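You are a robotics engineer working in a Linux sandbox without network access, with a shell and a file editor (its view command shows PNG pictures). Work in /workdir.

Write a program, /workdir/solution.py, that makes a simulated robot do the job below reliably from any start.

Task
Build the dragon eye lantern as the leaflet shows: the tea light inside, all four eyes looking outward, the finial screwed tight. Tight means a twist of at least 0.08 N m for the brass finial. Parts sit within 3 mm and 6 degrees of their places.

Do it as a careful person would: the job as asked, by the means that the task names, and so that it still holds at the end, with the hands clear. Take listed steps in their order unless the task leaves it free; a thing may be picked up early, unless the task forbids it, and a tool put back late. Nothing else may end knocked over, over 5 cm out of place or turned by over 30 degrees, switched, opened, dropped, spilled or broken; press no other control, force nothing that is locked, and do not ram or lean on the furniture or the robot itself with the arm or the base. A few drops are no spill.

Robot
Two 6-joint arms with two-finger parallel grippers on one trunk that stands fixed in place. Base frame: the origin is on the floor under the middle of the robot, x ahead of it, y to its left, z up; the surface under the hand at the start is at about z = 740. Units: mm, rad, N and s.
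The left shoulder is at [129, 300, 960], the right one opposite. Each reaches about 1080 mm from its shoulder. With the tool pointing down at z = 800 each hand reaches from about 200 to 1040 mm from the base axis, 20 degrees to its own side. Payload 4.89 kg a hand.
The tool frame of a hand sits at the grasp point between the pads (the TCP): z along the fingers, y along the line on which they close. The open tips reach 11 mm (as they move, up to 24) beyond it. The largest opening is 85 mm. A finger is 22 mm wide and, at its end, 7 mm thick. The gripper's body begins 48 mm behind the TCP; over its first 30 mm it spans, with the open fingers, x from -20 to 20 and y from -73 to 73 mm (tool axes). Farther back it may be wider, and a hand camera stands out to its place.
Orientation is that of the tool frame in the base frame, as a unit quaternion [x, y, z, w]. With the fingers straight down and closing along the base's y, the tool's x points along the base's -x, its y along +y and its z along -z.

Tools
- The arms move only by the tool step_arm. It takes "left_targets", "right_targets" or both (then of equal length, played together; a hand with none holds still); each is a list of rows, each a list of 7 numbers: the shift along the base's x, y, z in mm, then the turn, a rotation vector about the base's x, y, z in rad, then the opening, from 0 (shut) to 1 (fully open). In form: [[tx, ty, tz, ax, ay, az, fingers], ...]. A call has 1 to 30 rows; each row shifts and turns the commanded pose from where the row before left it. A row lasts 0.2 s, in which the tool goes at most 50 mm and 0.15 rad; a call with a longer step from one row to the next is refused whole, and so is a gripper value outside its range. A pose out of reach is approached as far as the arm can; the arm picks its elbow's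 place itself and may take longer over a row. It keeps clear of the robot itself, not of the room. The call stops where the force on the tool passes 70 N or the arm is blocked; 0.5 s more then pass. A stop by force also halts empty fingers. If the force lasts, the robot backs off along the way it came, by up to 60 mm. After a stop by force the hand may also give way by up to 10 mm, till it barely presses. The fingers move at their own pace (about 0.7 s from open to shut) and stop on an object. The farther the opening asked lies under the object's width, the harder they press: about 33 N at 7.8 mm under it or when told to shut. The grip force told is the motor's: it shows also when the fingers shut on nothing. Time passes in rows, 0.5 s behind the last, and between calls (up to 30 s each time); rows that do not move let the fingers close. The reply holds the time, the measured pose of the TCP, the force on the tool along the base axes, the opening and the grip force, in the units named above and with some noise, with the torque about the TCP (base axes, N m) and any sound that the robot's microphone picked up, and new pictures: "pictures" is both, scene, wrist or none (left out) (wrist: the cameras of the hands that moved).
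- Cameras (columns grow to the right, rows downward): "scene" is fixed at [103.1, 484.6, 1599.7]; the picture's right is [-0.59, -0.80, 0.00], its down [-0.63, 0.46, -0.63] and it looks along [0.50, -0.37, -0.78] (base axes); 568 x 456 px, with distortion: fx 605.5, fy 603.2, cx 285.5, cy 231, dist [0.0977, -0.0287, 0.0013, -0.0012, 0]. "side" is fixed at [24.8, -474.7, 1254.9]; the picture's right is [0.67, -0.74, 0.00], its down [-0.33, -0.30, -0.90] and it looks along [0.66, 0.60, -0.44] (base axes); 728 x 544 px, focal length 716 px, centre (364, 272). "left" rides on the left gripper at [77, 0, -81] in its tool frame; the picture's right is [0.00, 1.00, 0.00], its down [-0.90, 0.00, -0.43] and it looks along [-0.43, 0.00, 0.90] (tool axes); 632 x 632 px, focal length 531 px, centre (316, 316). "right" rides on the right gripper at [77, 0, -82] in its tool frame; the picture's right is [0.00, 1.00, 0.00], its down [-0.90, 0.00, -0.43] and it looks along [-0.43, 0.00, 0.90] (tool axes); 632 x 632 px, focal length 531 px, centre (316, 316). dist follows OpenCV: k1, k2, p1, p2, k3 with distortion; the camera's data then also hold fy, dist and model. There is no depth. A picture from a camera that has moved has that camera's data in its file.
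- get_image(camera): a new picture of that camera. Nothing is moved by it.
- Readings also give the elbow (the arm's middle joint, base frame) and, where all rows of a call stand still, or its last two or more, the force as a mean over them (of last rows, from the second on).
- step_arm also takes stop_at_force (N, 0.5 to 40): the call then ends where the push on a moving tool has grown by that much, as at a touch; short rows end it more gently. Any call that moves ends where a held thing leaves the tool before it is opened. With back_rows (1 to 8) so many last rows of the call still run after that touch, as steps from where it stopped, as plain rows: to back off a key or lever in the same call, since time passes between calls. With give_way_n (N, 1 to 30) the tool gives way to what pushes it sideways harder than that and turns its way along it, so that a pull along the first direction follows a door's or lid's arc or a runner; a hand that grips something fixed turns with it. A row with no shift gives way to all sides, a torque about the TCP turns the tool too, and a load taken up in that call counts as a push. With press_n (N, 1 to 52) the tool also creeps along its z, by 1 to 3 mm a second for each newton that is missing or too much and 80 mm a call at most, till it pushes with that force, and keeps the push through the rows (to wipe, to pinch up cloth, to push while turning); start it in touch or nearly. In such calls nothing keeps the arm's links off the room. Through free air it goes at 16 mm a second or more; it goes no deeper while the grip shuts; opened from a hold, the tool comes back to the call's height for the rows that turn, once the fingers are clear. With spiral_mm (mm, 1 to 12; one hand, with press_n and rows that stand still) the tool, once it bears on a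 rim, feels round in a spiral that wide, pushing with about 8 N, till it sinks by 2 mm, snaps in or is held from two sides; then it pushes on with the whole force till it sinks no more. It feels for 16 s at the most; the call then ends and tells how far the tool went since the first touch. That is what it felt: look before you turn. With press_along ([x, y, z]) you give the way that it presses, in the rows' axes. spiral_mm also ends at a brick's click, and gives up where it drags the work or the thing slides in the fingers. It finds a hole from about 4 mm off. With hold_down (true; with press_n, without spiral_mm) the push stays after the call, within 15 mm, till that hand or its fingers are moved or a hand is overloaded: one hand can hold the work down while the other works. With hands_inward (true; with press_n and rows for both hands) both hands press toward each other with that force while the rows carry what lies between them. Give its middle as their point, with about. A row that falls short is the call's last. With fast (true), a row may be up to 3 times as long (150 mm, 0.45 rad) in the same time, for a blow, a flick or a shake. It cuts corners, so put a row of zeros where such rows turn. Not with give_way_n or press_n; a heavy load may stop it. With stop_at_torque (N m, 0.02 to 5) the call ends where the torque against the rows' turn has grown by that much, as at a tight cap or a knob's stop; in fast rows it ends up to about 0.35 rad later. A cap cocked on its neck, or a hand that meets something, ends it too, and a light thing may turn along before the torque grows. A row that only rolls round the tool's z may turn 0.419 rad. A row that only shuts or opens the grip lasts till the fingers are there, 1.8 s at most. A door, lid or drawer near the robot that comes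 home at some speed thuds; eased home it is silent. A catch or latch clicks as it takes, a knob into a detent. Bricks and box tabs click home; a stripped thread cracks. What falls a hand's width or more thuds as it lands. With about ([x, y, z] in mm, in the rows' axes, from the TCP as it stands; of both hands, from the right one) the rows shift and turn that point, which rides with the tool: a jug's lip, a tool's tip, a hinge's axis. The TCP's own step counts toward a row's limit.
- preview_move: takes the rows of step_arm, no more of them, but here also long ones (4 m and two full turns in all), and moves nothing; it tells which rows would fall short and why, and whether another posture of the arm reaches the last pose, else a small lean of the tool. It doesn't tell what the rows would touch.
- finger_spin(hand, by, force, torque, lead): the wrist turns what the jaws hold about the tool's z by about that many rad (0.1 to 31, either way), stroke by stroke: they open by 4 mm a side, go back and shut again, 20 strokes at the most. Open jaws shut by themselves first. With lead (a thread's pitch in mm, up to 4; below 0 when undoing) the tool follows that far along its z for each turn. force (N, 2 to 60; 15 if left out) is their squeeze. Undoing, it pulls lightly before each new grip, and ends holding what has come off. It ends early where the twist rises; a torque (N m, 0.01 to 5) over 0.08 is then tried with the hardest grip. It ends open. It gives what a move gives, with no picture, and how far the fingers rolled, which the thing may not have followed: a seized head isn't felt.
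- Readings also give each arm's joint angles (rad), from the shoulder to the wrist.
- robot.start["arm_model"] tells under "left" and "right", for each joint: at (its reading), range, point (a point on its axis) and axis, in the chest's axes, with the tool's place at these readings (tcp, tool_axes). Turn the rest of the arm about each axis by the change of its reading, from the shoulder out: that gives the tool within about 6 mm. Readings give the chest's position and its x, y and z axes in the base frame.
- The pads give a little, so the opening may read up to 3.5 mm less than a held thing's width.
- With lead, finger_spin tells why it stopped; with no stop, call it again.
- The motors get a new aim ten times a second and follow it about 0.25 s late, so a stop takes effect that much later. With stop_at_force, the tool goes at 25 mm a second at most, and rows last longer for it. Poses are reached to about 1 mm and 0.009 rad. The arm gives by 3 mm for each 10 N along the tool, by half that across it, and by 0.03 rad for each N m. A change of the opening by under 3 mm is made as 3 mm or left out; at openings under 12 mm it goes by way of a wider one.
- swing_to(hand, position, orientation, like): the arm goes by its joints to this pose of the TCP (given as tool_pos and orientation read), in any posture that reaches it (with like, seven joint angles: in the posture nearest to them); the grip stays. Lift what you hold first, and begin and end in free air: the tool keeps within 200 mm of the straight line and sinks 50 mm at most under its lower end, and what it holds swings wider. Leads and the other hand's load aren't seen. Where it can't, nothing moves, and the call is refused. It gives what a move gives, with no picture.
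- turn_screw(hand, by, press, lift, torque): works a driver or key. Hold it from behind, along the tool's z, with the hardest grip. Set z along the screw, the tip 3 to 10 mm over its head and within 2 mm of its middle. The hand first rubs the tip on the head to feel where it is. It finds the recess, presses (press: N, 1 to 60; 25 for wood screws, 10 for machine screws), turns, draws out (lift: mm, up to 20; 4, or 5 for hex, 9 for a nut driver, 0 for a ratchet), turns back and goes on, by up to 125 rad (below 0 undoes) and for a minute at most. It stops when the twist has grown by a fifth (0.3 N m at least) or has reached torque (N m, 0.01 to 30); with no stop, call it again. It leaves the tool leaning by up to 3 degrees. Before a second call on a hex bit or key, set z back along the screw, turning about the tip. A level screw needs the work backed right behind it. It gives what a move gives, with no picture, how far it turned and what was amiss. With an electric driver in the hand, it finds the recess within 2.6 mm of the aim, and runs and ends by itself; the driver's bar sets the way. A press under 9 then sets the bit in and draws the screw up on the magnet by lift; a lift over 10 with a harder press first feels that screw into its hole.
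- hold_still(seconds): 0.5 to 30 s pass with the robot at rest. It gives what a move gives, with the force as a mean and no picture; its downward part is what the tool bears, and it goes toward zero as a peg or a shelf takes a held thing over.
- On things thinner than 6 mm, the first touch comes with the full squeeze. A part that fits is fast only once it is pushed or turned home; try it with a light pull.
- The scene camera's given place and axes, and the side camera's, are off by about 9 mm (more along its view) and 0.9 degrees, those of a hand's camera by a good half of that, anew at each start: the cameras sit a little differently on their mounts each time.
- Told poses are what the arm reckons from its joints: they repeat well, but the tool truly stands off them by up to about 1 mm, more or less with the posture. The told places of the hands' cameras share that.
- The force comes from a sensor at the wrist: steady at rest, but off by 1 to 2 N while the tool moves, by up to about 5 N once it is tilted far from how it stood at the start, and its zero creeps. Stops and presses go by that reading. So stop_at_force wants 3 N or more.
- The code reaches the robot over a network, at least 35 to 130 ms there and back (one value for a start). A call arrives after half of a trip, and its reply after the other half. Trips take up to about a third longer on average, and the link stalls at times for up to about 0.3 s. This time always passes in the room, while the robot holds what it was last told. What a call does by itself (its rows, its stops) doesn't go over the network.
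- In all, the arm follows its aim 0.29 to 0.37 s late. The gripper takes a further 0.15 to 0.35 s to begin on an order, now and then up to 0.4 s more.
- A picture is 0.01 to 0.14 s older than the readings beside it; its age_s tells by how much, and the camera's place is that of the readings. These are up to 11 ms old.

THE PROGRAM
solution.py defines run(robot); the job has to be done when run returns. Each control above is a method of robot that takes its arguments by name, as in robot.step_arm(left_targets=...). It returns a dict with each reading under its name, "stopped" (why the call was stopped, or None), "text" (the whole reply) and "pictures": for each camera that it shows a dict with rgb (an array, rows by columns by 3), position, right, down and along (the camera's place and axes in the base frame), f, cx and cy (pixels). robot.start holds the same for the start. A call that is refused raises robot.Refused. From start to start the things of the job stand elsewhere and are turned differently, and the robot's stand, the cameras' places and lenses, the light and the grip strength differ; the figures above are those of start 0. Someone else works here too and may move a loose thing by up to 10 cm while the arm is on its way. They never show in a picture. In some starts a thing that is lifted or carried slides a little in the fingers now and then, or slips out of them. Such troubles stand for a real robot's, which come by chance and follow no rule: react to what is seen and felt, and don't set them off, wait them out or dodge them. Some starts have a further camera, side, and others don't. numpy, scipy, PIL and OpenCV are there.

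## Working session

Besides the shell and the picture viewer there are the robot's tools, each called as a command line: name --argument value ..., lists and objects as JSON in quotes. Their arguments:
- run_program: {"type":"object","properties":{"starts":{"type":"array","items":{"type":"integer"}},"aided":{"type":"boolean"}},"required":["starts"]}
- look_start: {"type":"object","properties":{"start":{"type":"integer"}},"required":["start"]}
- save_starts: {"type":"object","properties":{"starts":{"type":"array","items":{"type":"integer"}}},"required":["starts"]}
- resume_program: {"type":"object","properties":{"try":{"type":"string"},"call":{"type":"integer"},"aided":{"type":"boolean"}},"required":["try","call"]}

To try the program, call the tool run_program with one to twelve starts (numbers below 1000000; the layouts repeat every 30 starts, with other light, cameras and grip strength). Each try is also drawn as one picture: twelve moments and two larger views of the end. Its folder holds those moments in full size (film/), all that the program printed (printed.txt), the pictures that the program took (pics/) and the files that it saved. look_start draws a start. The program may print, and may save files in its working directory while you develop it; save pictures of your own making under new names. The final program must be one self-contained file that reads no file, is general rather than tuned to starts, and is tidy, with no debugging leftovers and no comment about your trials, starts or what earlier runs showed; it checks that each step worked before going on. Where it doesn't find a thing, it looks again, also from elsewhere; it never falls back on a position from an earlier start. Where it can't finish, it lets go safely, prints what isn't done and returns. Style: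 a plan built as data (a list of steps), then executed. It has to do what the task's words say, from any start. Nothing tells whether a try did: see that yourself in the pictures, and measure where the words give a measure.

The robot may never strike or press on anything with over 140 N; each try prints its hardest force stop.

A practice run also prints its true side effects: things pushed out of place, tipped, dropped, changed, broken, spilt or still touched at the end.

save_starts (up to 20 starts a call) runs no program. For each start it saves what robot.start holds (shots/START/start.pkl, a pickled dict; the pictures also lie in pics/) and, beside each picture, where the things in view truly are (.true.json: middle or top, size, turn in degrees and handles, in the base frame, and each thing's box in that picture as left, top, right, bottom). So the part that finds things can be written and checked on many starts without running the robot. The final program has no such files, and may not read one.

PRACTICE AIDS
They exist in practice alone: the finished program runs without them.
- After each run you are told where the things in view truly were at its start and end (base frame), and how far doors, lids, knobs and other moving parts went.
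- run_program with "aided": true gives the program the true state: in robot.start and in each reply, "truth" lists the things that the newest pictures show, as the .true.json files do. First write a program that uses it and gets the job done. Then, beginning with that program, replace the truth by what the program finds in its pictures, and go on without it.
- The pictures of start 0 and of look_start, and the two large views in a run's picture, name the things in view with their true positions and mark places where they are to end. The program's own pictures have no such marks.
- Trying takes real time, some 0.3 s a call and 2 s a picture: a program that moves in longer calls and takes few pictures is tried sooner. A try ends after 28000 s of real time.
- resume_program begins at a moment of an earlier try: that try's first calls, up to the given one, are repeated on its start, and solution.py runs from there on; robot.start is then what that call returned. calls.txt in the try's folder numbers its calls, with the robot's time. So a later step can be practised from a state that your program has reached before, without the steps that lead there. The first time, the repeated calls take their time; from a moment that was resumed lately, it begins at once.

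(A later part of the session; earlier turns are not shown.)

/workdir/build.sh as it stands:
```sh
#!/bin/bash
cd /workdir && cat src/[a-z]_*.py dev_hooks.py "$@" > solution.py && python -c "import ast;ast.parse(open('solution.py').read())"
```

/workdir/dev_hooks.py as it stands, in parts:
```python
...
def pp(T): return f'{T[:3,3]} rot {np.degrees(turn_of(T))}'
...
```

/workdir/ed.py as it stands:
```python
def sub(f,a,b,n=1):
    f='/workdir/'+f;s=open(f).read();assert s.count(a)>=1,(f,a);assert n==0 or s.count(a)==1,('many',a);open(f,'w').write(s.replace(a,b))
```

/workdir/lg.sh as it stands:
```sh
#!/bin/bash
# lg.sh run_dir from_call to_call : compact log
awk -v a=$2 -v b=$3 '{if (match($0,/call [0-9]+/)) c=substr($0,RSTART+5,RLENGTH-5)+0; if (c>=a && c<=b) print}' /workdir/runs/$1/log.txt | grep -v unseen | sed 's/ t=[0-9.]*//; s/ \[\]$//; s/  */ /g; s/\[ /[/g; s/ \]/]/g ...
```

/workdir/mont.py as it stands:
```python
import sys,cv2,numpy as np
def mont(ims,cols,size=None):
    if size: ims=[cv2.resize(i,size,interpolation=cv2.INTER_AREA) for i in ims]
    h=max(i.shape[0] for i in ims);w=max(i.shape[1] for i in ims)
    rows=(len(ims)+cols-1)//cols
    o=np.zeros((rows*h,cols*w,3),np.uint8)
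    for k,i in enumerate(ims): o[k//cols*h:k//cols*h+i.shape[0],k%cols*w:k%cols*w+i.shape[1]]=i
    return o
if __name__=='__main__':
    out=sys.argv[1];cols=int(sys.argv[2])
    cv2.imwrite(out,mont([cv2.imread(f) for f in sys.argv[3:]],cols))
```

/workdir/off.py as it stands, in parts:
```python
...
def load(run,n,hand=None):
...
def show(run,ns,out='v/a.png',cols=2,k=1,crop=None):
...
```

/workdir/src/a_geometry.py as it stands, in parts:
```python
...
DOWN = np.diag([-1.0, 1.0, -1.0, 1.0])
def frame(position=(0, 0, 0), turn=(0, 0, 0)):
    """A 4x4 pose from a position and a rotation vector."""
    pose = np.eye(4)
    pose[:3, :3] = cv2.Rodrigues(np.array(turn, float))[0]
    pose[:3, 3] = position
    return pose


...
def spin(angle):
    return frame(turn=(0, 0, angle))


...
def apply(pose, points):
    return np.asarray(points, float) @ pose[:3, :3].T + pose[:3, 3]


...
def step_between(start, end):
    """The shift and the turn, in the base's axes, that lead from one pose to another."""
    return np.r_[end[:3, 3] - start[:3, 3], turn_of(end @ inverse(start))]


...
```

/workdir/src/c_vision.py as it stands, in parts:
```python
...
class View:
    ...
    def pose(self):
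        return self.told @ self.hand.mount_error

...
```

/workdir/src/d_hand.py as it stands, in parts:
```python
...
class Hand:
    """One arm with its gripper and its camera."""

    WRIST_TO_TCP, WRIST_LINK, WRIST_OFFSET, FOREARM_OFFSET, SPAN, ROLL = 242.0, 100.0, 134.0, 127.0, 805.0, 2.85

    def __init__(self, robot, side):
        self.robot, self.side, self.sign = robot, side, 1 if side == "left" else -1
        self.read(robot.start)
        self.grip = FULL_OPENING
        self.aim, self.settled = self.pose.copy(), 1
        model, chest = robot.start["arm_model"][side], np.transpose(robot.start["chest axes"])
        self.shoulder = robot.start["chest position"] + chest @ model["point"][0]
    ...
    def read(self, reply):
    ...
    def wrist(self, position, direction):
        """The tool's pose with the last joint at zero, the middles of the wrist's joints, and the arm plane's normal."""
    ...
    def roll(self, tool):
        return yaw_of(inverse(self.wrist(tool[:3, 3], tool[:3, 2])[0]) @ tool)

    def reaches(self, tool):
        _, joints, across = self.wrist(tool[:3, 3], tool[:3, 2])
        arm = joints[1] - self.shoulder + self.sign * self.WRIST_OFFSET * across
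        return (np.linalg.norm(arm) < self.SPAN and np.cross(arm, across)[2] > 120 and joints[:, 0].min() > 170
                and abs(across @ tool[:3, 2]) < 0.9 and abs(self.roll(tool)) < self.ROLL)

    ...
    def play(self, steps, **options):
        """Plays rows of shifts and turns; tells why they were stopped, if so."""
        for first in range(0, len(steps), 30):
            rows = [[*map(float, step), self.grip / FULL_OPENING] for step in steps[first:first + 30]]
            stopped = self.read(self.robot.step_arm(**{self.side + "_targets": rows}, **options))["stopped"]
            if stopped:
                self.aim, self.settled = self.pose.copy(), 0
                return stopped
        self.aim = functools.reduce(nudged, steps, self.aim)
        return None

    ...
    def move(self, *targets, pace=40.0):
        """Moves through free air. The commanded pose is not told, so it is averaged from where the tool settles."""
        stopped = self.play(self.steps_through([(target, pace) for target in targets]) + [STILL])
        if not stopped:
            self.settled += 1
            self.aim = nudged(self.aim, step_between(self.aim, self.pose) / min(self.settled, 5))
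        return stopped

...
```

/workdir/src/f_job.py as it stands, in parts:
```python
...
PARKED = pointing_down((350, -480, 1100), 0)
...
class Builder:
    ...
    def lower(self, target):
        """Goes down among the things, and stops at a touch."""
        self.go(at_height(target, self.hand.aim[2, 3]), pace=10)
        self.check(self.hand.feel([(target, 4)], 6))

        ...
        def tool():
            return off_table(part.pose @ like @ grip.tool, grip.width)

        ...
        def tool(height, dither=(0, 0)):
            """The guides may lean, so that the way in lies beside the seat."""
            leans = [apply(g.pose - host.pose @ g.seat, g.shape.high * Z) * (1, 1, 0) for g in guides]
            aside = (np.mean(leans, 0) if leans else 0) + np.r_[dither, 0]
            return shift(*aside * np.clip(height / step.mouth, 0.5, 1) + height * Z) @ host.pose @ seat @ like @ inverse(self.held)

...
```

View /workdir/v/a.png

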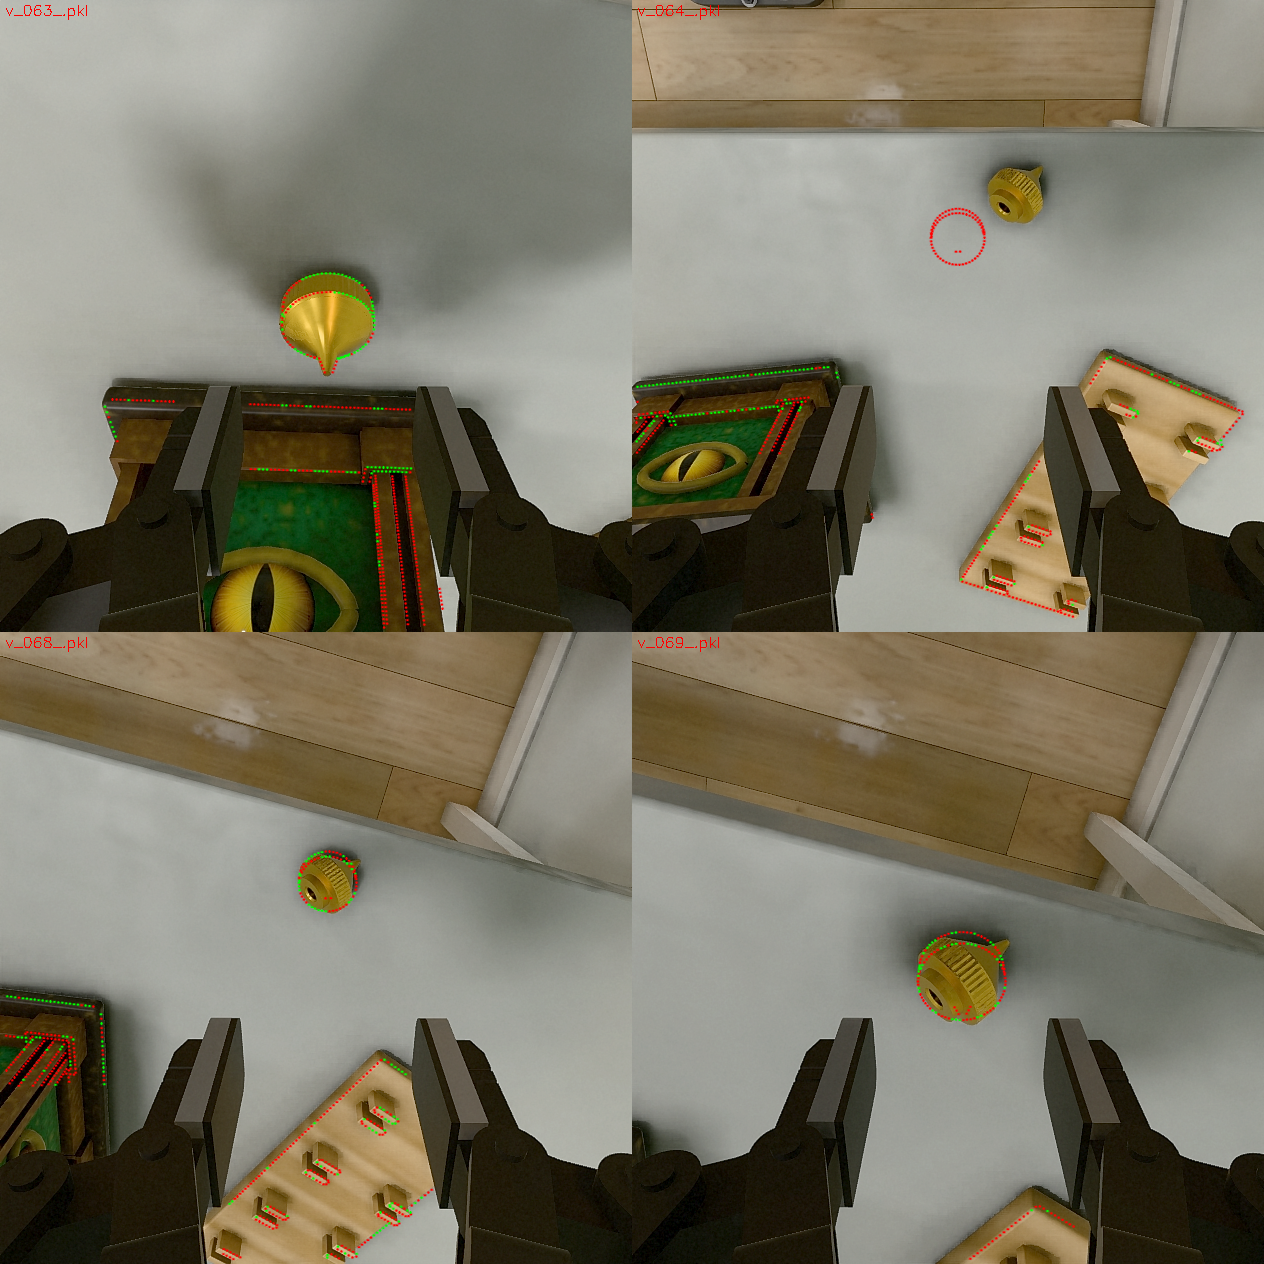

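```bash
cd /workdir && cat > x_res.py <<'E'
def run(robot):
    h=Hand.__new__(Hand);h.robot,h.side,h.sign=robot,'left',1;h.grip=18;h.read(robot.start);h.aim=h.pose.copy();h.shoulder=np.array([60.,420,960]);h.settled=1
    print(pp(h.pose@DOWN))
    r=robot.preview_move(left_targets=[[0,0,-20,0,0,0,0.2]]*7);print({k:v for k,v in r.items() if k!='pictures'})
    r=robot.step_arm(left_targets=[[0,0,-5,0,0,0,0.2]]*24,stop_at_force=6);print(r['text'],r.keys())
    r=robot.step_arm(left_targets=[[0,0,-5,0,0,0,0.2]]*4);print(r['text'])
E
./build.sh x_res.py; python -c "
import pickle,numpy as np
s=pickle.load(open('shots/0/start.pkl','rb'));m=s['arm_model']['left']
for k,v in m.items(): print(k,v)
"
```

```text
at [-0.52011, -0.11973, 0.0, 1.85755, 1.73817, 1.57115, -0.51941]
range [[-2.96706, 2.96706], [-1.65806, 1.95477], [0.0, 0.0], [0.03491, 2.86234], [-1.15192, 4.76475], [-2.96706, 2.96706], [-3.05433, 3.05433]]
point [[60.0, 420.0, 0.0], [128.6, 300.2, 0.0], [128.6, 300.2, 0.0], [19.4, 388.7, 422.0], [354.9, 580.8, 356.8], [418.0, 470.6, 356.8], [504.8, 520.3, 256.8]]
axis [[0.0, 0.0, -1.0], [-0.4969, 0.8678, 0.0], [0.0, 0.0, 0.0], [-0.4969, 0.8678, 0.0], [0.4969, -0.8678, 0.0], [0.8678, 0.4969, 0.0004], [-0.0002, -0.0005, 1.0]]
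slides [False, False, False, False, False, False, False]
tcp [504.8, 520.4, 114.8]
tool_axes [[-1.0, -0.0007, -0.0002], [-0.0007, 1.0, 0.0005], [0.0002, 0.0005, -1.0]]
```

resume_program --try "024_start5" --call 258

```text
start 5: the program ran to its end; ended at 505 s after 3 calls; force stops 0; side effects: lantern finial is still touched; picture: runs/025_start5/film.png
truly, at the start (base frame, mm): lantern base middle [532.0, 196.0, 754.0], turned -173.0 degrees; electric tea light middle [681.0, 69.0, 761.0], turned 97.0 degrees; grooved post middle [461.0, 5.0, 802.0], turned -79.0 degrees; eye pane middle [495.0, 437.0, 793.0], turned -114.0 degrees; grooved post middle [508.0, 14.0, 802.0], turned -79.0 degrees; eye pane middle [540.0, 417.0, 793.0], turned -114.0 degrees; grooved post middle [555.0, 23.0, 802.0], turned -79.0 degrees; eye pane middle [586.0, 396.0, 793.0], turned -114.0 degrees; grooved post middle [602.0, 32.0, 802.0], turned -79.0 degrees; eye pane middle [632.0, 376.0, 793.0], turned -114.0 degrees; lantern roof middle [649.0, -165.0, 772.0], turned 68.0 degrees; brass finial middle [429.0, 199.0, 755.0], turned 0.0 degrees; pane holder middle [568.0, 404.0, 753.0], turned -114.0 degrees; post holder middle [531.0, 19.0, 753.0], turned -79.0 degrees; spacer pillar middle [530.0, -315.0, 776.0], turned -90.0 degrees; leaflet middle [877.0, 149.0, 873.0], turned -85.0 degrees
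truly, at the end (base frame, mm): lantern base middle [532.0, 197.0, 754.0], turned -173.0 degrees; electric tea light middle [533.0, 197.0, 773.0], turned 82.0 degrees; grooved post middle [569.0, 243.0, 802.0], turned -83.0 degrees; eye pane middle [527.0, 242.0, 809.0], turned -174.0 degrees; grooved post middle [486.0, 233.0, 802.0], turned -83.0 degrees; eye pane middle [578.0, 202.0, 809.0], turned 97.0 degrees; grooved post middle [579.0, 160.0, 802.0], turned -83.0 degrees; eye pane middle [539.0, 151.0, 809.0], turned 7.0 degrees; grooved post middle [496.0, 150.0, 802.0], turned -83.0 degrees; eye pane middle [487.0, 191.0, 809.0], turned -83.0 degrees; lantern roof middle [533.0, 197.0, 877.0], turned 97.0 degrees; brass finial middle [389.0, 320.0, 798.0], turned -11.0 degrees; pane holder middle [568.0, 404.0, 753.0], turned -114.0 degrees; post holder middle [531.0, 19.0, 753.0], turned -79.0 degrees; thick washer middle [478.0, -444.0, 759.0], turned -90.0 degrees; thick washer middle [478.0, -398.0, 759.0], turned -90.0 degrees
hort by 15.0 mm and 0.0 rad; no clear posture reaches the last pose from here; it does with the tool turned by [-0.175, 0.192, -0.052] rad about the base axes)"}
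time: 503.9
left_tool_pos: [384.6, 319.8, 809.1]
left_orientation: [0.001, 0.989, 0.002, 0.15]
left_wrist_force: [0.3, -0.6, -0.5]
left_moment: [0.06, 0.06, 0.03]
left_opening: 26.4
left_gripper_force: 32.3
left_joint angles: [-0.136, 0.054, 0.0, 2.782, 3.136, 1.532, -0.133]
left_elbow: [84.0, 416.0, 1384.0]
left hand out of reach, approached as far as the arm can: row 18 (row 18: the arm would meet the robot's body; short by 4.0 mm and 0.0 rad)
right_tool_pos: [349.9, -480.0, 1100.1]
right_orientation: [-0.002, 1.0, 0.002, 0.001]
right_wrist_force: [-0.4, 0.0, 0.4]
right_moment: [-0.02, -0.04, 0.01]
right_opening: 85.2
right_gripper_force: 0.1
right_joint angles: [-0.677, -0.564, 0.0, 2.075, 1.51, 1.567, -0.681]
right_elbow: [-113.1, -272.2, 1319.0]
left joints allow a turn about the tool's z of: [2.793, -3.142]
chest position: [-0.0, -0.2, 960.0]
chest axes: [[1.0, 0.0, 0.0], [0.0, 1.0, 0.0], [0.0, 0.0, 1.0]] dict_keys(['stopped', 'text', 'time', 'left_tool_pos', 'left_orientation', 'left_wrist_force', 'left_moment', 'left_opening', 'left_gripper_force', 'left_joint angles', 'left_elbow', 'left hand out of reach, approached as far as the arm can', 'right_tool_pos', 'right_orientation', 'right_wrist_force', 'right_moment', 'right_opening', 'right_gripper_force', 'right_joint angles', 'right_elbow', "left joints allow a turn about the tool's z of", 'chest position', 'chest axes', 'pictures'])
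time: 504.8
left_tool_pos: [384.6, 319.8, 809.2]
left_orientation: [0.001, 0.989, 0.002, 0.15]
left_wrist_force: [0.2, -0.5, -0.4]
left_moment: [0.05, 0.06, 0.03]
left_opening: 26.4
left_gripper_force: 32.0
left_joint angles: [-0.136, 0.054, 0.0, 2.782, 3.136, 1.532, -0.133]
left_elbow: [84.0, 416.0, 1384.0]
left hand out of reach, approached as far as the arm can: row 1 (row 1: the arm would meet the robot's body; short by 5.0 mm and 0.0 rad)
right_tool_pos: [350.0, -480.0, 1100.0]
right_orientation: [-0.002, 1.0, 0.002, 0.001]
right_wrist_force: [-0.2, -0.2, 0.6]
right_moment: [0.0, -0.01, 0.01]
right_opening: 85.2
right_gripper_force: 0.0
right_joint angles: [-0.677, -0.564, 0.0, 2.075, 1.51, 1.567, -0.681]
right_elbow: [-113.1, -272.2, 1319.0]
left joints allow a turn about the tool's z of: [2.793, -3.142]
chest position: [-0.0, -0.2, 960.0]
chest axes: [[1.0, 0.0, 0.0], [0.0, 1.0, 0.0], [0.0, 0.0, 1.0]]
```

```bash
cd /workdir && cat > x_res.py <<'E'
def run(robot):
    Hand(robot,'right').move(PARKED)
    h=Hand(robot,'left');rng=np.random.default_rng(0);out=[]
    while len(out)<900:
        near=len(out)<600
        p=np.array([rng.uniform(320,560) if near else rng.uniform(400,1000),rng.uniform(-350,620),rng.uniform(755,1100)])
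        a,l=rng.uniform(0,7),1.05*rng.uniform(0,1)**.7
        d=np.array([np.sin(l)*np.cos(a),np.sin(l)*np.sin(a),-np.cos(l)])
        T=h.wrist(p,d)[0]@spin(rng.uniform(-2.7,2.4))
        if not h.reaches(T): continue
        mid=h.wrist(np.array([560,250,1000.]),-Z)[0]@spin(h.roll(T))
        rows=[[*map(float,step_between(a,b)),0.5] for a,b in ((h.pose,mid),(mid,T))]
        try: r=robot.preview_move(left_targets=rows)['text']
        except robot.Refused as e: r='REF '+str(e)
        out.append((T,r))
    pickle.dump(out,open('reach.pkl','wb'))
E
./build.sh x_res.py
```

```text
(no output)
```

run_program --starts '[0]' --aided true

```text
start 0: the program ran to its end; ended at 97 s after 901 calls; force stops 0; side effects: none; picture: runs/026_start0/film.png
truly, at the start (base frame, mm): lantern base middle [653.0, 230.0, 754.0], turned -180.0 degrees; electric tea light middle [467.0, -157.0, 761.0], turned -5.0 degrees; grooved post middle [457.0, 61.0, 802.0], turned -85.0 degrees; eye pane middle [529.0, 386.0, 793.0], turned -87.0 degrees; grooved post middle [505.0, 65.0, 802.0], turned -85.0 degrees; eye pane middle [579.0, 388.0, 793.0], turned -87.0 degrees; grooved post middle [553.0, 70.0, 802.0], turned -85.0 degrees; eye pane middle [629.0, 390.0, 793.0], turned -87.0 degrees; grooved post middle [600.0, 74.0, 802.0], turned -85.0 degrees; eye pane middle [679.0, 393.0, 793.0], turned -87.0 degrees; lantern roof middle [607.0, -147.0, 772.0], turned 51.0 degrees; brass finial middle [511.0, 210.0, 755.0], turned 28.0 degrees; post holder middle [529.0, 67.0, 753.0], turned -85.0 degrees; pane holder middle [610.0, 389.0, 753.0], turned -87.0 degrees; leaflet middle [858.0, 178.0, 873.0], turned -86.0 degrees; spacer pillar middle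 [580.0, -315.0, 776.0], turned -90.0 degrees
truly, at the end (base frame, mm): lantern base middle [653.0, 230.0, 754.0], turned -180.0 degrees; electric tea light middle [467.0, -157.0, 761.0], turned -5.0 degrees; grooved post middle [457.0, 61.0, 802.0], turned -85.0 degrees; eye pane middle [529.0, 386.0, 793.0], turned -87.0 degrees; grooved post middle [505.0, 65.0, 802.0], turned -85.0 degrees; eye pane middle [579.0, 388.0, 793.0], turned -87.0 degrees; grooved post middle [553.0, 70.0, 802.0], turned -85.0 degrees; eye pane middle [629.0, 390.0, 793.0], turned -87.0 degrees; grooved post middle [600.0, 74.0, 802.0], turned -85.0 degrees; eye pane middle [679.0, 393.0, 793.0], turned -87.0 degrees; lantern roof middle [607.0, -147.0, 772.0], turned 51.0 degrees; brass finial middle [511.0, 210.0, 755.0], turned 28.0 degrees; pane holder middle [610.0, 389.0, 753.0], turned -87.0 degrees; thick washer middle [528.0, -444.0, 759.0], turned -90.0 degrees; thick washer middle [528.0, -398.0, 759.0], turned -90.0 degrees; centring pin middle [580.0, -435.0, 768.0], turned -90.0 degrees
```

```bash
cd /workdir && cat > t.py <<'E'
exec(open('off.py').read())
import re,collections
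D=pickle.load(open('runs/026_start0/reach.pkl','rb'))
h=Hand.__new__(Hand);h.sign=1;h.shoulder=np.array([60.,420,960])
print(D[0][1])
C=collections.Counter(re.sub(r'[-0-9.]+','#',r)[:110] for T,r in D)
for k,v in C.most_common(12): print(v,k)
for T,r in D:
    if 'short' in r and 'no row' not in r.lower() and 'all' not in r[:30]:
        _,j,ac=h.wrist(T[:3,3],T[:3,2]);arm=j[1]-h.shoulder+134*ac
        print(T[:3,3].round(),T[:3,2],f'roll {h.roll(T):.1f} arm {np.linalg.norm(arm):.0f} fw {np.cross(arm,ac)[2]:.0f} up {arm[2]:.0f} minx {j[:,0].min():.0f}',re.findall(r'row \d: ([^;]*); short by ([0-9.]+)',r)[-1:] or r[:150])
E
python t.py | head -90
```

```text
every row is in reach
893 every row is in reach
5 left hand would fall short: row # (row #: the arm would meet the other arm; short by # mm and # rad; no clear 
1 left hand would fall short: row # (row #: the arm would meet the robot's body; short by # mm and # rad; no cle
1 left hand would fall short: row # (row #: the arm would meet the robot's body; short by # mm and # rad; anothe
```

```bash
cd /workdir && sed -i "s/if 'short' in r and .*/if 'short' in r:/" t.py && cat >> t.py <<'E'
def f(T):
    _,j,ac=h.wrist(T[:3,3],T[:3,2]);arm=j[1]-h.shoulder+134*ac
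    return np.linalg.norm(arm),np.cross(arm,ac)[2],arm[2],j[:,0].min(),j[:,2].min()
T=frame([384.6,319.8,809.1],Rotation.from_quat([0.001, 0.989, 0.002, 0.15]).as_rotvec());print('fail',np.array(f(T)),h.wrist(T[:3,3],T[:3,2])[1])
A=np.array([f(T) for T,r in D if 'short' not in r]);print(A[np.argsort(A[:,0])[:12]]);print(A[np.argsort(A[:,3])[:12]])
E
python t.py | tail -42
```

```text
every row is in reach
893 every row is in reach
5 left hand would fall short: row # (row #: the arm would meet the other arm; short by # mm and # rad; no clear 
1 left hand would fall short: row # (row #: the arm would meet the robot's body; short by # mm and # rad; no cle
1 left hand would fall short: row # (row #: the arm would meet the robot's body; short by # mm and # rad; anothe
[441. 441. 830.] [ 0.55  0.32 -0.77] roll -1.7 arm 139 fw 138 up -7 minx 193 [("the arm would meet the robot's body", '12.0')]
[ 354. -337.  905.] [ 0.4  -0.55 -0.73] roll -1.0 arm 569 fw 567 up 55 minx 222 [('the arm would meet the other arm', '15.0')]
[ 377. -346.  766.] [ 0.31  0.23 -0.92] roll -2.5 arm 748 fw 747 up 38 minx 260 [('the arm would meet the other arm', '9.0')]
[ 426. -296.  865.] [ 0.67  0.07 -0.74] roll -2.2 arm 657 fw 654 up 56 minx 224 [('the arm would meet the other arm', '5.0')]
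[ 517. -235.  987.] [ 0.53  0.57 -0.63] roll -0.0 arm 781 fw 752 up 211 minx 340 [('the arm would meet the other arm', '18.0')]
[ 332. -256.  976.] [ 0.48  0.19 -0.86] roll -1.1 arm 666 fw 628 up 223 minx 177 [('the arm would meet the other arm', '14.0')]
[435. 289. 831.] [ 0.86  0.06 -0.51] roll -2.5 arm 155 fw 124 up -93 minx 176 [("the arm would meet the robot's body", '19.0')]
fail [ 150.31  141.48   50.76  201.15 1010.76] [[ 312.84  318.92 1040.21]
 [ 218.14  306.13 1010.76]
 [ 201.15  431.99 1010.76]]
[[ 155.61  146.54   52.36  206.49 1012.36]
 [ 159.22  159.11   -6.11  218.72  953.89]
 [ 161.43  157.93   33.46  214.81  993.46]
 [ 161.86  159.03   30.18  210.83  990.18]
 [ 165.07  158.51   46.07  193.63 1006.07]
 [ 165.99  162.85  -32.12  185.3   927.88]
 [ 172.02  122.27  121.    182.39 1081.  ]
 [ 173.06  172.48  -14.13  227.37  945.87]
 [ 176.22  160.47   72.81  207.71 1032.81]
 [ 178.81  172.59  -46.73  195.7   913.27]
 [ 178.82  178.79   -2.96  209.09  957.04]
 [ 183.26  182.86  -12.21  221.18  947.79]]
[[ 301.19  125.31  273.88  170.79 1233.88]
 [ 402.99  257.94  309.63  171.87 1269.63]
 [ 201.31  145.75  138.86  173.8  1071.63]
 [ 470.32  407.52  234.79  177.53 1194.79]
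 [ 416.45  288.62  300.22  178.97 1260.22]
 [ 367.49  318.99  182.45  179.82 1142.45]
 [ 449.07  388.37  225.46  181.35 1185.46]
 [ 392.8   389.73   48.98  182.1  1008.98]
 [ 289.67  264.42  118.28  182.2   996.4 ]
 [ 210.69  202.91  -56.75  182.39  903.25]
 [ 172.02  122.27  121.    182.39 1081.  ]
 [ 226.11  212.84  -76.33  183.4   883.67]]
```

```bash
cd /workdir && python - <<'E'
from ed import sub
sub('src/d_hand.py','''        return (np.linalg.norm(arm) < self.SPAN and''','''        return (self.FOLD < np.linalg.norm(arm) < self.SPAN and''')
sub('src/d_hand.py','''WRIST_TO_TCP, WRIST_LINK, WRIST_OFFSET, FOREARM_OFFSET, SPAN, ROLL = 242.0, 100.0, 134.0, 127.0, 805.0, 2.85''','''WRIST_TO_TCP, WRIST_LINK, WRIST_OFFSET, FOREARM_OFFSET = 242.0, 100.0, 134.0, 127.0
    FOLD, SPAN, ROLL = 172.0, 805.0, 2.85''')
sub('src/d_hand.py','''            stopped = self.read(self.robot.step_arm(**{self.side + "_targets": rows}, **options))["stopped"]
''','''            reply = self.read(self.robot.step_arm(**{self.side + "_targets": rows}, **options))
            stopped = "a pose is out of reach" if "out of reach" in reply["text"] else reply["stopped"]
''')
E
./lg.sh 024_start8 165 235 190
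```

```text
 grip 12 call 165 p=[667.3 186.4 855.7] F=[0.6 0.3 0.3] M=[-0.06 0.09 0.01] w=12.0 gf=0.0 stop=None
 look 45 call 168 at [666.9 186.02 895.55] rot [-0.1 -0.04 16.96]
 fit base n638 e0.90 c0.98 [0.02 -0.15 -0.05] [0. 0. 0.01]
 fit pane n114 e0.71 c0.86 [-0.05 -0.1 -0.04] [0.22 0.12 -0.01]
== call 168 cpu=75
PICK pane [555.9 394.17 751.53] rot [0.87 -2.48 -89.45] grip [0. 0. 88.5] rot [0. 0. 0.]
 look 46 call 170 at [552.36 397.05 893.16] rot [1.1 -2.47 -89.73]
 fit pane holder n432 e0.83 c0.93 [0.28 -0.8 -0.15] [0. 0. -0.41]
 fit pane n164 e0.92 c0.87 [0.11 0.03 0.05] [-0.1 -0.18 0.12]
 grip -5.0 call 174 p=[552.7 393.9 839.5] F=[0.8 0.4 1.1] M=[-0.06 0.12 -0.01] w=4.0 gf=21.0 stop=None
PUT
 look 47 call 178 at [692.14 105.11 957.91] rot [0.06 -0.21 17.37]
 load n147 e0.82 c0.78 [-1.47 -0.5 0.05] [-0.27 0.85 0.22] held [1.55 -0.04 88.44] rot [0.01 0.9 -0.22]
 fit base n501 e0.95 c0.98 [-0.41 0.2 -0.02] [0. 0. 0.03]
 fit post n102 e0.92 c0.92 [-0.05 -0.12 -0.02] [0.16 0.06 0.12]
 look 48 call 181 at [691.47 105.85 946.02] rot [0.37 -0.63 16.85]
 load n148 e0.83 c0.80 [-0.09 0.08 -0.11] [0.01 0.06 0.15] held [1.61 0.06 88.55] rot [-0.02 0.96 -0.37]
 fit base n517 e0.95 c0.97 [0.12 -0.09 0.07] [0. 0. -0.02]
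 fit post n104 e0.96 c0.91 [-0.05 -0.1 0.01] [0.22 0.03 0.09]
 feel 7N to 848.0 call 183 p=[692.1 106. 864.4] F=[-0.1 -0.4 0.3] M=[-0.02 -0.05 0.03] w=4.0 gf=21.0 stop=row 25 : touch
 look 49 call 184 at [691.68 105.58 864.35] rot [-0.11 -0.86 16.88]
 load n102 e0.81 c0.82 [0.26 -0.01 -0.12] [0.02 -0.05 0.08] held [1.36 -0.03 88.68] rot [-0.03 0.9 -0.45]
 look 50 call 187 at [691.91 105.77 959.2] rot [-0.04 -0.89 16.87]
 load n148 e0.81 c0.84 [-0.54 0.15 -0.1] [0.05 0.34 -0.03] held [1.83 0.27 88.77] rot [-0.18 1.21 -0.42]
 fit base n506 e0.94 c0.95 [-0.12 -0.08 -0.09] [0. 0. -0.02]
 fit post n102 e0.98 c0.99 [-0.05 -0.15 -0.01] [0.13 0.07 0.04]
 look 51 call 190 at [691.62 104.57 946.82] rot [0.26 -1.31 16.86]
 load n148 e0.82 c0.84 [-0.15 -0.06 0.07] [-0.03 0.09 0.01] held [2. 0.26 88.7] rot [-0.18 1.3 -0.43]
 fit base n519 e0.95 c0.96 [0. 0.07 0.05] [0. 0. 0.04]
 fit post n104 e0.92 c1.00 [-0.08 -0.08 0.01] [0.2 0.04 -0.07]
 feel 8N to 848.1 call 192 p=[692.3 105. 864.1] F=[0.6 -0.1 0.6] M=[-0.06 0.05 0.03] w=4.0 gf=21.2 stop=row 26 : touch
 look 52 call 193 at [692.11 104.77 864.18] rot [0.19 -1.29 16.87]
 load n104 e0.84 c0.91 [4.78 1.36 -0.26] [1.25 -4.08 0.07] held [-2.96 0.17 89.08] rot [-0.17 -2.96 -0.51]
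 look 53 call 196 at [693.02 105.75 959.1] rot [-0.85 3.02 16.84]
 load n145 e0.88 c0.85 [-0.11 0.06 -0.02] [0.01 0.05 0.01] held [-2.87 0.26 89.1] rot [-0.2 -2.92 -0.53]
 fit base n480 e0.96 c0.97 [-0.14 -0.06 0.01] [0. 0. 0.03]
 fit post n93 e0.92 c0.92 [-0.07 0.13 0.01] [0.2 0.11 -0.33]
 fit post n26 e1.00 c0.95 [-0.04 0.24 0.] [0.02 0.09 -0.04]
 look 54 call 199 at [693.89 106.5 946.85] rot [-0.87 2.98 16.82]
 load n146 e0.82 c0.87 [0.07 -0.01 -0.13] [-0.02 -0.03 0.01] held [-2.95 0.22 89.23] rot [-0.17 -2.94 -0.54]
 fit base n506 e0.96 c0.95 [0.21 -0.08 -0.11] [0. 0. -0.05]
 fit post n93 e0.86 c0.91 [-0.09 0.15 0.] [0.15 0.09 -0.29]
 feel 9N to 848.6 call 201 p=[696.3 107.6 919.9] F=[3.1 1.5 2.4] M=[-0.09 0.09 0.] w=4.0 gf=21.9 stop=row 14 : touch
 look 55 call 202 at [696.37 107.23 919.86] rot [-0.68 2.59 16.4]
 load n135 e0.45 c0.83 [-5.38 -1.52 0.01] [-1.23 4.1 0.01] held [2.64 0.28 89.48] rot [-0.16 1.33 -0.56]
 look 56 call 205 at [692.57 105.9 959.85] rot [-0.14 -1.09 16.97]
 load n152 e0.53 c0.87 [-8.32 -2.68 -10.52] [-1.63 5.54 -0.2] held [11.58 0.21 99.83] rot [-0.25 7.11 -0.39]
 fit base n497 e0.96 c0.95 [-0.09 -0.06 -0.01] [0. 0. -0.11]
 fit post n95 e0.83 c0.56 [-0.07 0.16 0.01] [0.06 0.12 0.08]
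 fit post n25 e0.99 c0.89 [-0.1 0.23 -0.] [0.13 -0.01 -0.03]
 look 57 call 208 at [690.84 106.03 958.51] rot [0.84 -6.94 16.87]
 load n160 e0.53 c0.87 [0.06 0.04 -0.37] [0.06 -0.11 -0.02] held [11.55 0.23 100.21] rot [-0.27 6.98 -0.37]
 fit base n530 e0.95 c0.95 [-0.09 -0.03 0.07] [0. 0. 0.01]
 fit post n113 e0.81 c0.76 [-0.05 0.08 0.04] [-0.01 0.19 -0.01]
 fit post n39 e1.00 c0.96 [-0.11 0.21 -0.01] [0.1 -0.07 -0.08]
 feel 10N to 860.3 call 210 p=[690.4 104.9 931.6] F=[0.1 -0.1 -0.2] M=[0.01 0.02 0.] w=4.0 gf=21.2 stop=row 14 : touch
 look 58 call 211 at [690.59 104.94 931.76] rot [0.86 -6.9 16.86]
 load n158 e0.48 c0.83 [-5.59 -1.57 0.33] [-1.06 3.62 -0.09] held [17.28 0.35 99.19] rot [-0.32 10.75 -0.28]
 look 59 call 214 at [689.85 105.69 970.04] rot [1.36 -10.63 16.76]
 load n182 e0.53 c0.91 [-6.12 -1.93 0.3] [-1.21 4.08 0.02] held [23.53 0.27 97.7] rot [-0.35 15.01 -0.31]
 fit base n536 e0.96 c0.92 [-0.04 -0.16 -0.02] [0. 0. -0.01]
 fit post n118 e0.84 c0.89 [-0.19 0.18 0.02] [0.15 -0.04 0.06]
 fit post n43 e0.98 c0.96 [-0.14 0.22 -0.02] [0.12 -0.12 -0.08]
 look 60 call 217 at [688.99 104.77 958.66] rot [1.83 -14.84 16.73]
 load n179 e0.53 c0.92 [-0.39 -0.17 0.14] [-0.11 0.33 0.07] held [23.9 0.22 97.46] rot [-0.35 15.35 -0.38]
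 fit base n486 e0.85 c0.96 [0.37 -0.04 0.12] [0. 0. 0.]
 fit post n142 e0.87 c0.95 [-0.2 0.09 0.09] [0.1 -0.08 -0.03]
 fit post n68 e1.00 c1.00 [-0.13 0.22 -0.02] [0.09 -0.09 0.06]
 feel 11N to 859.8 call 219 p=[691.2 105.5 912.5] F=[2.8 0.2 2.1] M=[0.07 -0.01 0.01] w=4.0 gf=21.2 stop=row 18 : touch
 look 61 call 220 at [691.23 105.22 912.32] rot [1.89 -15.59 16.29]
TROUBLE the pane does not sit right in the fingers n141 e0.39 c0.85 BAD
PUT
 look 62 call 224 at [502.16 396.47 968.88] rot [-9.83 -14.08 -89.51]
SET DOWN
 feel 4N to 834.3 call 228 p=[527.7 252.9 837.4] F=[0.2 -0.8 -0.2] M=[0.12 -0.03 0.04] w=4.0 gf=21.4 stop=row 15 : touch
 grip 12 call 229 p=[527.7 252.8 837.4] F=[0.2 -0.6 0.] M=[0.1 0.02 0.02] w=12.0 gf=0.0 stop=None
== call 231 cpu=83
PICK pane [530. 252.27 740.] rot [0. 0. 0.] grip [0. 0. 88.5] rot [0. 0. 0.]
 look 63 call 233 at [529.85 251.52 892.35] rot [0.17 0.05 -0.01]
 fit pane n138 e0.16 c0.00 BAD [0.3 0.02 0.] [0. 0. 0.16]
TROUBLE the pane is not where it was n138 e0.16 c0.00 BAD
FIND pane
```

```bash
cd /workdir && python - <<'E'
exec(open('off.py').read())
R='/workdir/runs/024_start8'
show(R,[48,49,53,55,56,59],'v/a.png',3,1,crop=(60,0,572,632))
for n in range(46,62):
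    v=load(R,n)
    for t in v.d['truth']:
        if t['name']=='eye pane' and np.hypot(t['centre'][0]-v.tool[0,3],t['centre'][1]-v.tool[1,3])<30: print(n,pp(v.tool@DOWN),t['centre'],t['yaw'],t['tilt'],t['foot_top_z'],apply(inverse(v.tool),t['centre']))
print(t)
E
```

```text
46 [552.36 397.05 893.16] rot [  1.1   -2.47 -89.73] [552.0, 394.0, 793.0] -90.0 3 [752.0, 835.0] [ -1.52  -4.34 100.1 ]
47 [692.14 105.11 957.91] rot [ 0.06 -0.21 17.37] [694.0, 102.0, 903.0] 17.0 0 [862.0, 945.0] [-0.64 -3.56 54.91]
48 [691.47 105.85 946.02] rot [ 0.37 -0.63 16.85] [694.0, 104.0, 891.0] 17.0 1 [850.0, 933.0] [-1.24 -2.77 55.03]
49 [691.68 105.58 864.35] rot [-0.11 -0.86 16.88] [694.0, 103.0, 810.0] 17.0 0 [768.0, 852.0] [-0.68 -2.93 54.38]
50 [691.91 105.77 959.2 ] rot [-0.04 -0.89 16.87] [694.0, 103.0, 905.0] 17.0 1 [863.0, 947.0] [-0.38 -3.09 54.22]
51 [691.62 104.57 946.82] rot [ 0.26 -1.31 16.86] [694.0, 102.0, 892.0] 17.0 1 [850.0, 934.0] [-0.27 -3.21 54.83]
52 [692.11 104.77 864.18] rot [ 0.19 -1.29 16.87] [695.0, 103.0, 810.0] 17.0 1 [768.0, 851.0] [-1.02 -2.54 54.22]
53 [693.02 105.75 959.1 ] rot [-0.85  3.02 16.84] [691.0, 102.0, 905.0] 17.0 4 [861.0, 949.0] [ 0.09 -2.64 54.21]
54 [693.89 106.5  946.85] rot [-0.87  2.98 16.82] [692.0, 103.0, 893.0] 17.0 4 [849.0, 937.0] [-0.06 -2.4  53.94]
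55 [696.37 107.23 919.86] rot [-0.68  2.59 16.4 ] [682.0, 99.0, 874.0] 16.0 32 [819.0, 929.0] [13.97 -3.6  46.58]
56 [692.57 105.9  959.85] rot [-0.14 -1.09 16.97] [681.0, 99.0, 913.0] 17.0 28 [859.0, 967.0] [13.94 -2.98 46.62]
57 [690.84 106.03 958.51] rot [ 0.84 -6.94 16.87] [684.0, 100.0, 910.0] 17.0 22 [858.0, 963.0] [14.11 -3.62 47.16]
58 [690.59 104.94 931.76] rot [ 0.86 -6.9  16.86] [681.0, 99.0, 885.0] 17.0 27 [831.0, 939.0] [16.46 -2.78 45.11]
59 [689.85 105.69 970.04] rot [  1.36 -10.63  16.76] [683.0, 100.0, 923.0] 17.0 23 [870.0, 976.0] [16.77 -3.3  44.71]
60 [688.99 104.77 958.66] rot [  1.83 -14.84  16.73] [686.0, 100.0, 911.0] 17.0 19 [859.0, 962.0] [16.36 -3.41 44.99]
61 [691.23 105.22 912.32] rot [  1.89 -15.59  16.29] [680.0, 99.0, 872.0] 16.0 40 [817.0, 928.0] [22.94 -2.57 35.46]
{'name': 'thick washer', 'centre': [578.0, -444.0, 759.0], 'size': [18.0, 18.0, 4.0], 'yaw': -90.0, 'tilt': 0, 'foot_top_z': [757.0, 761.0]}
```

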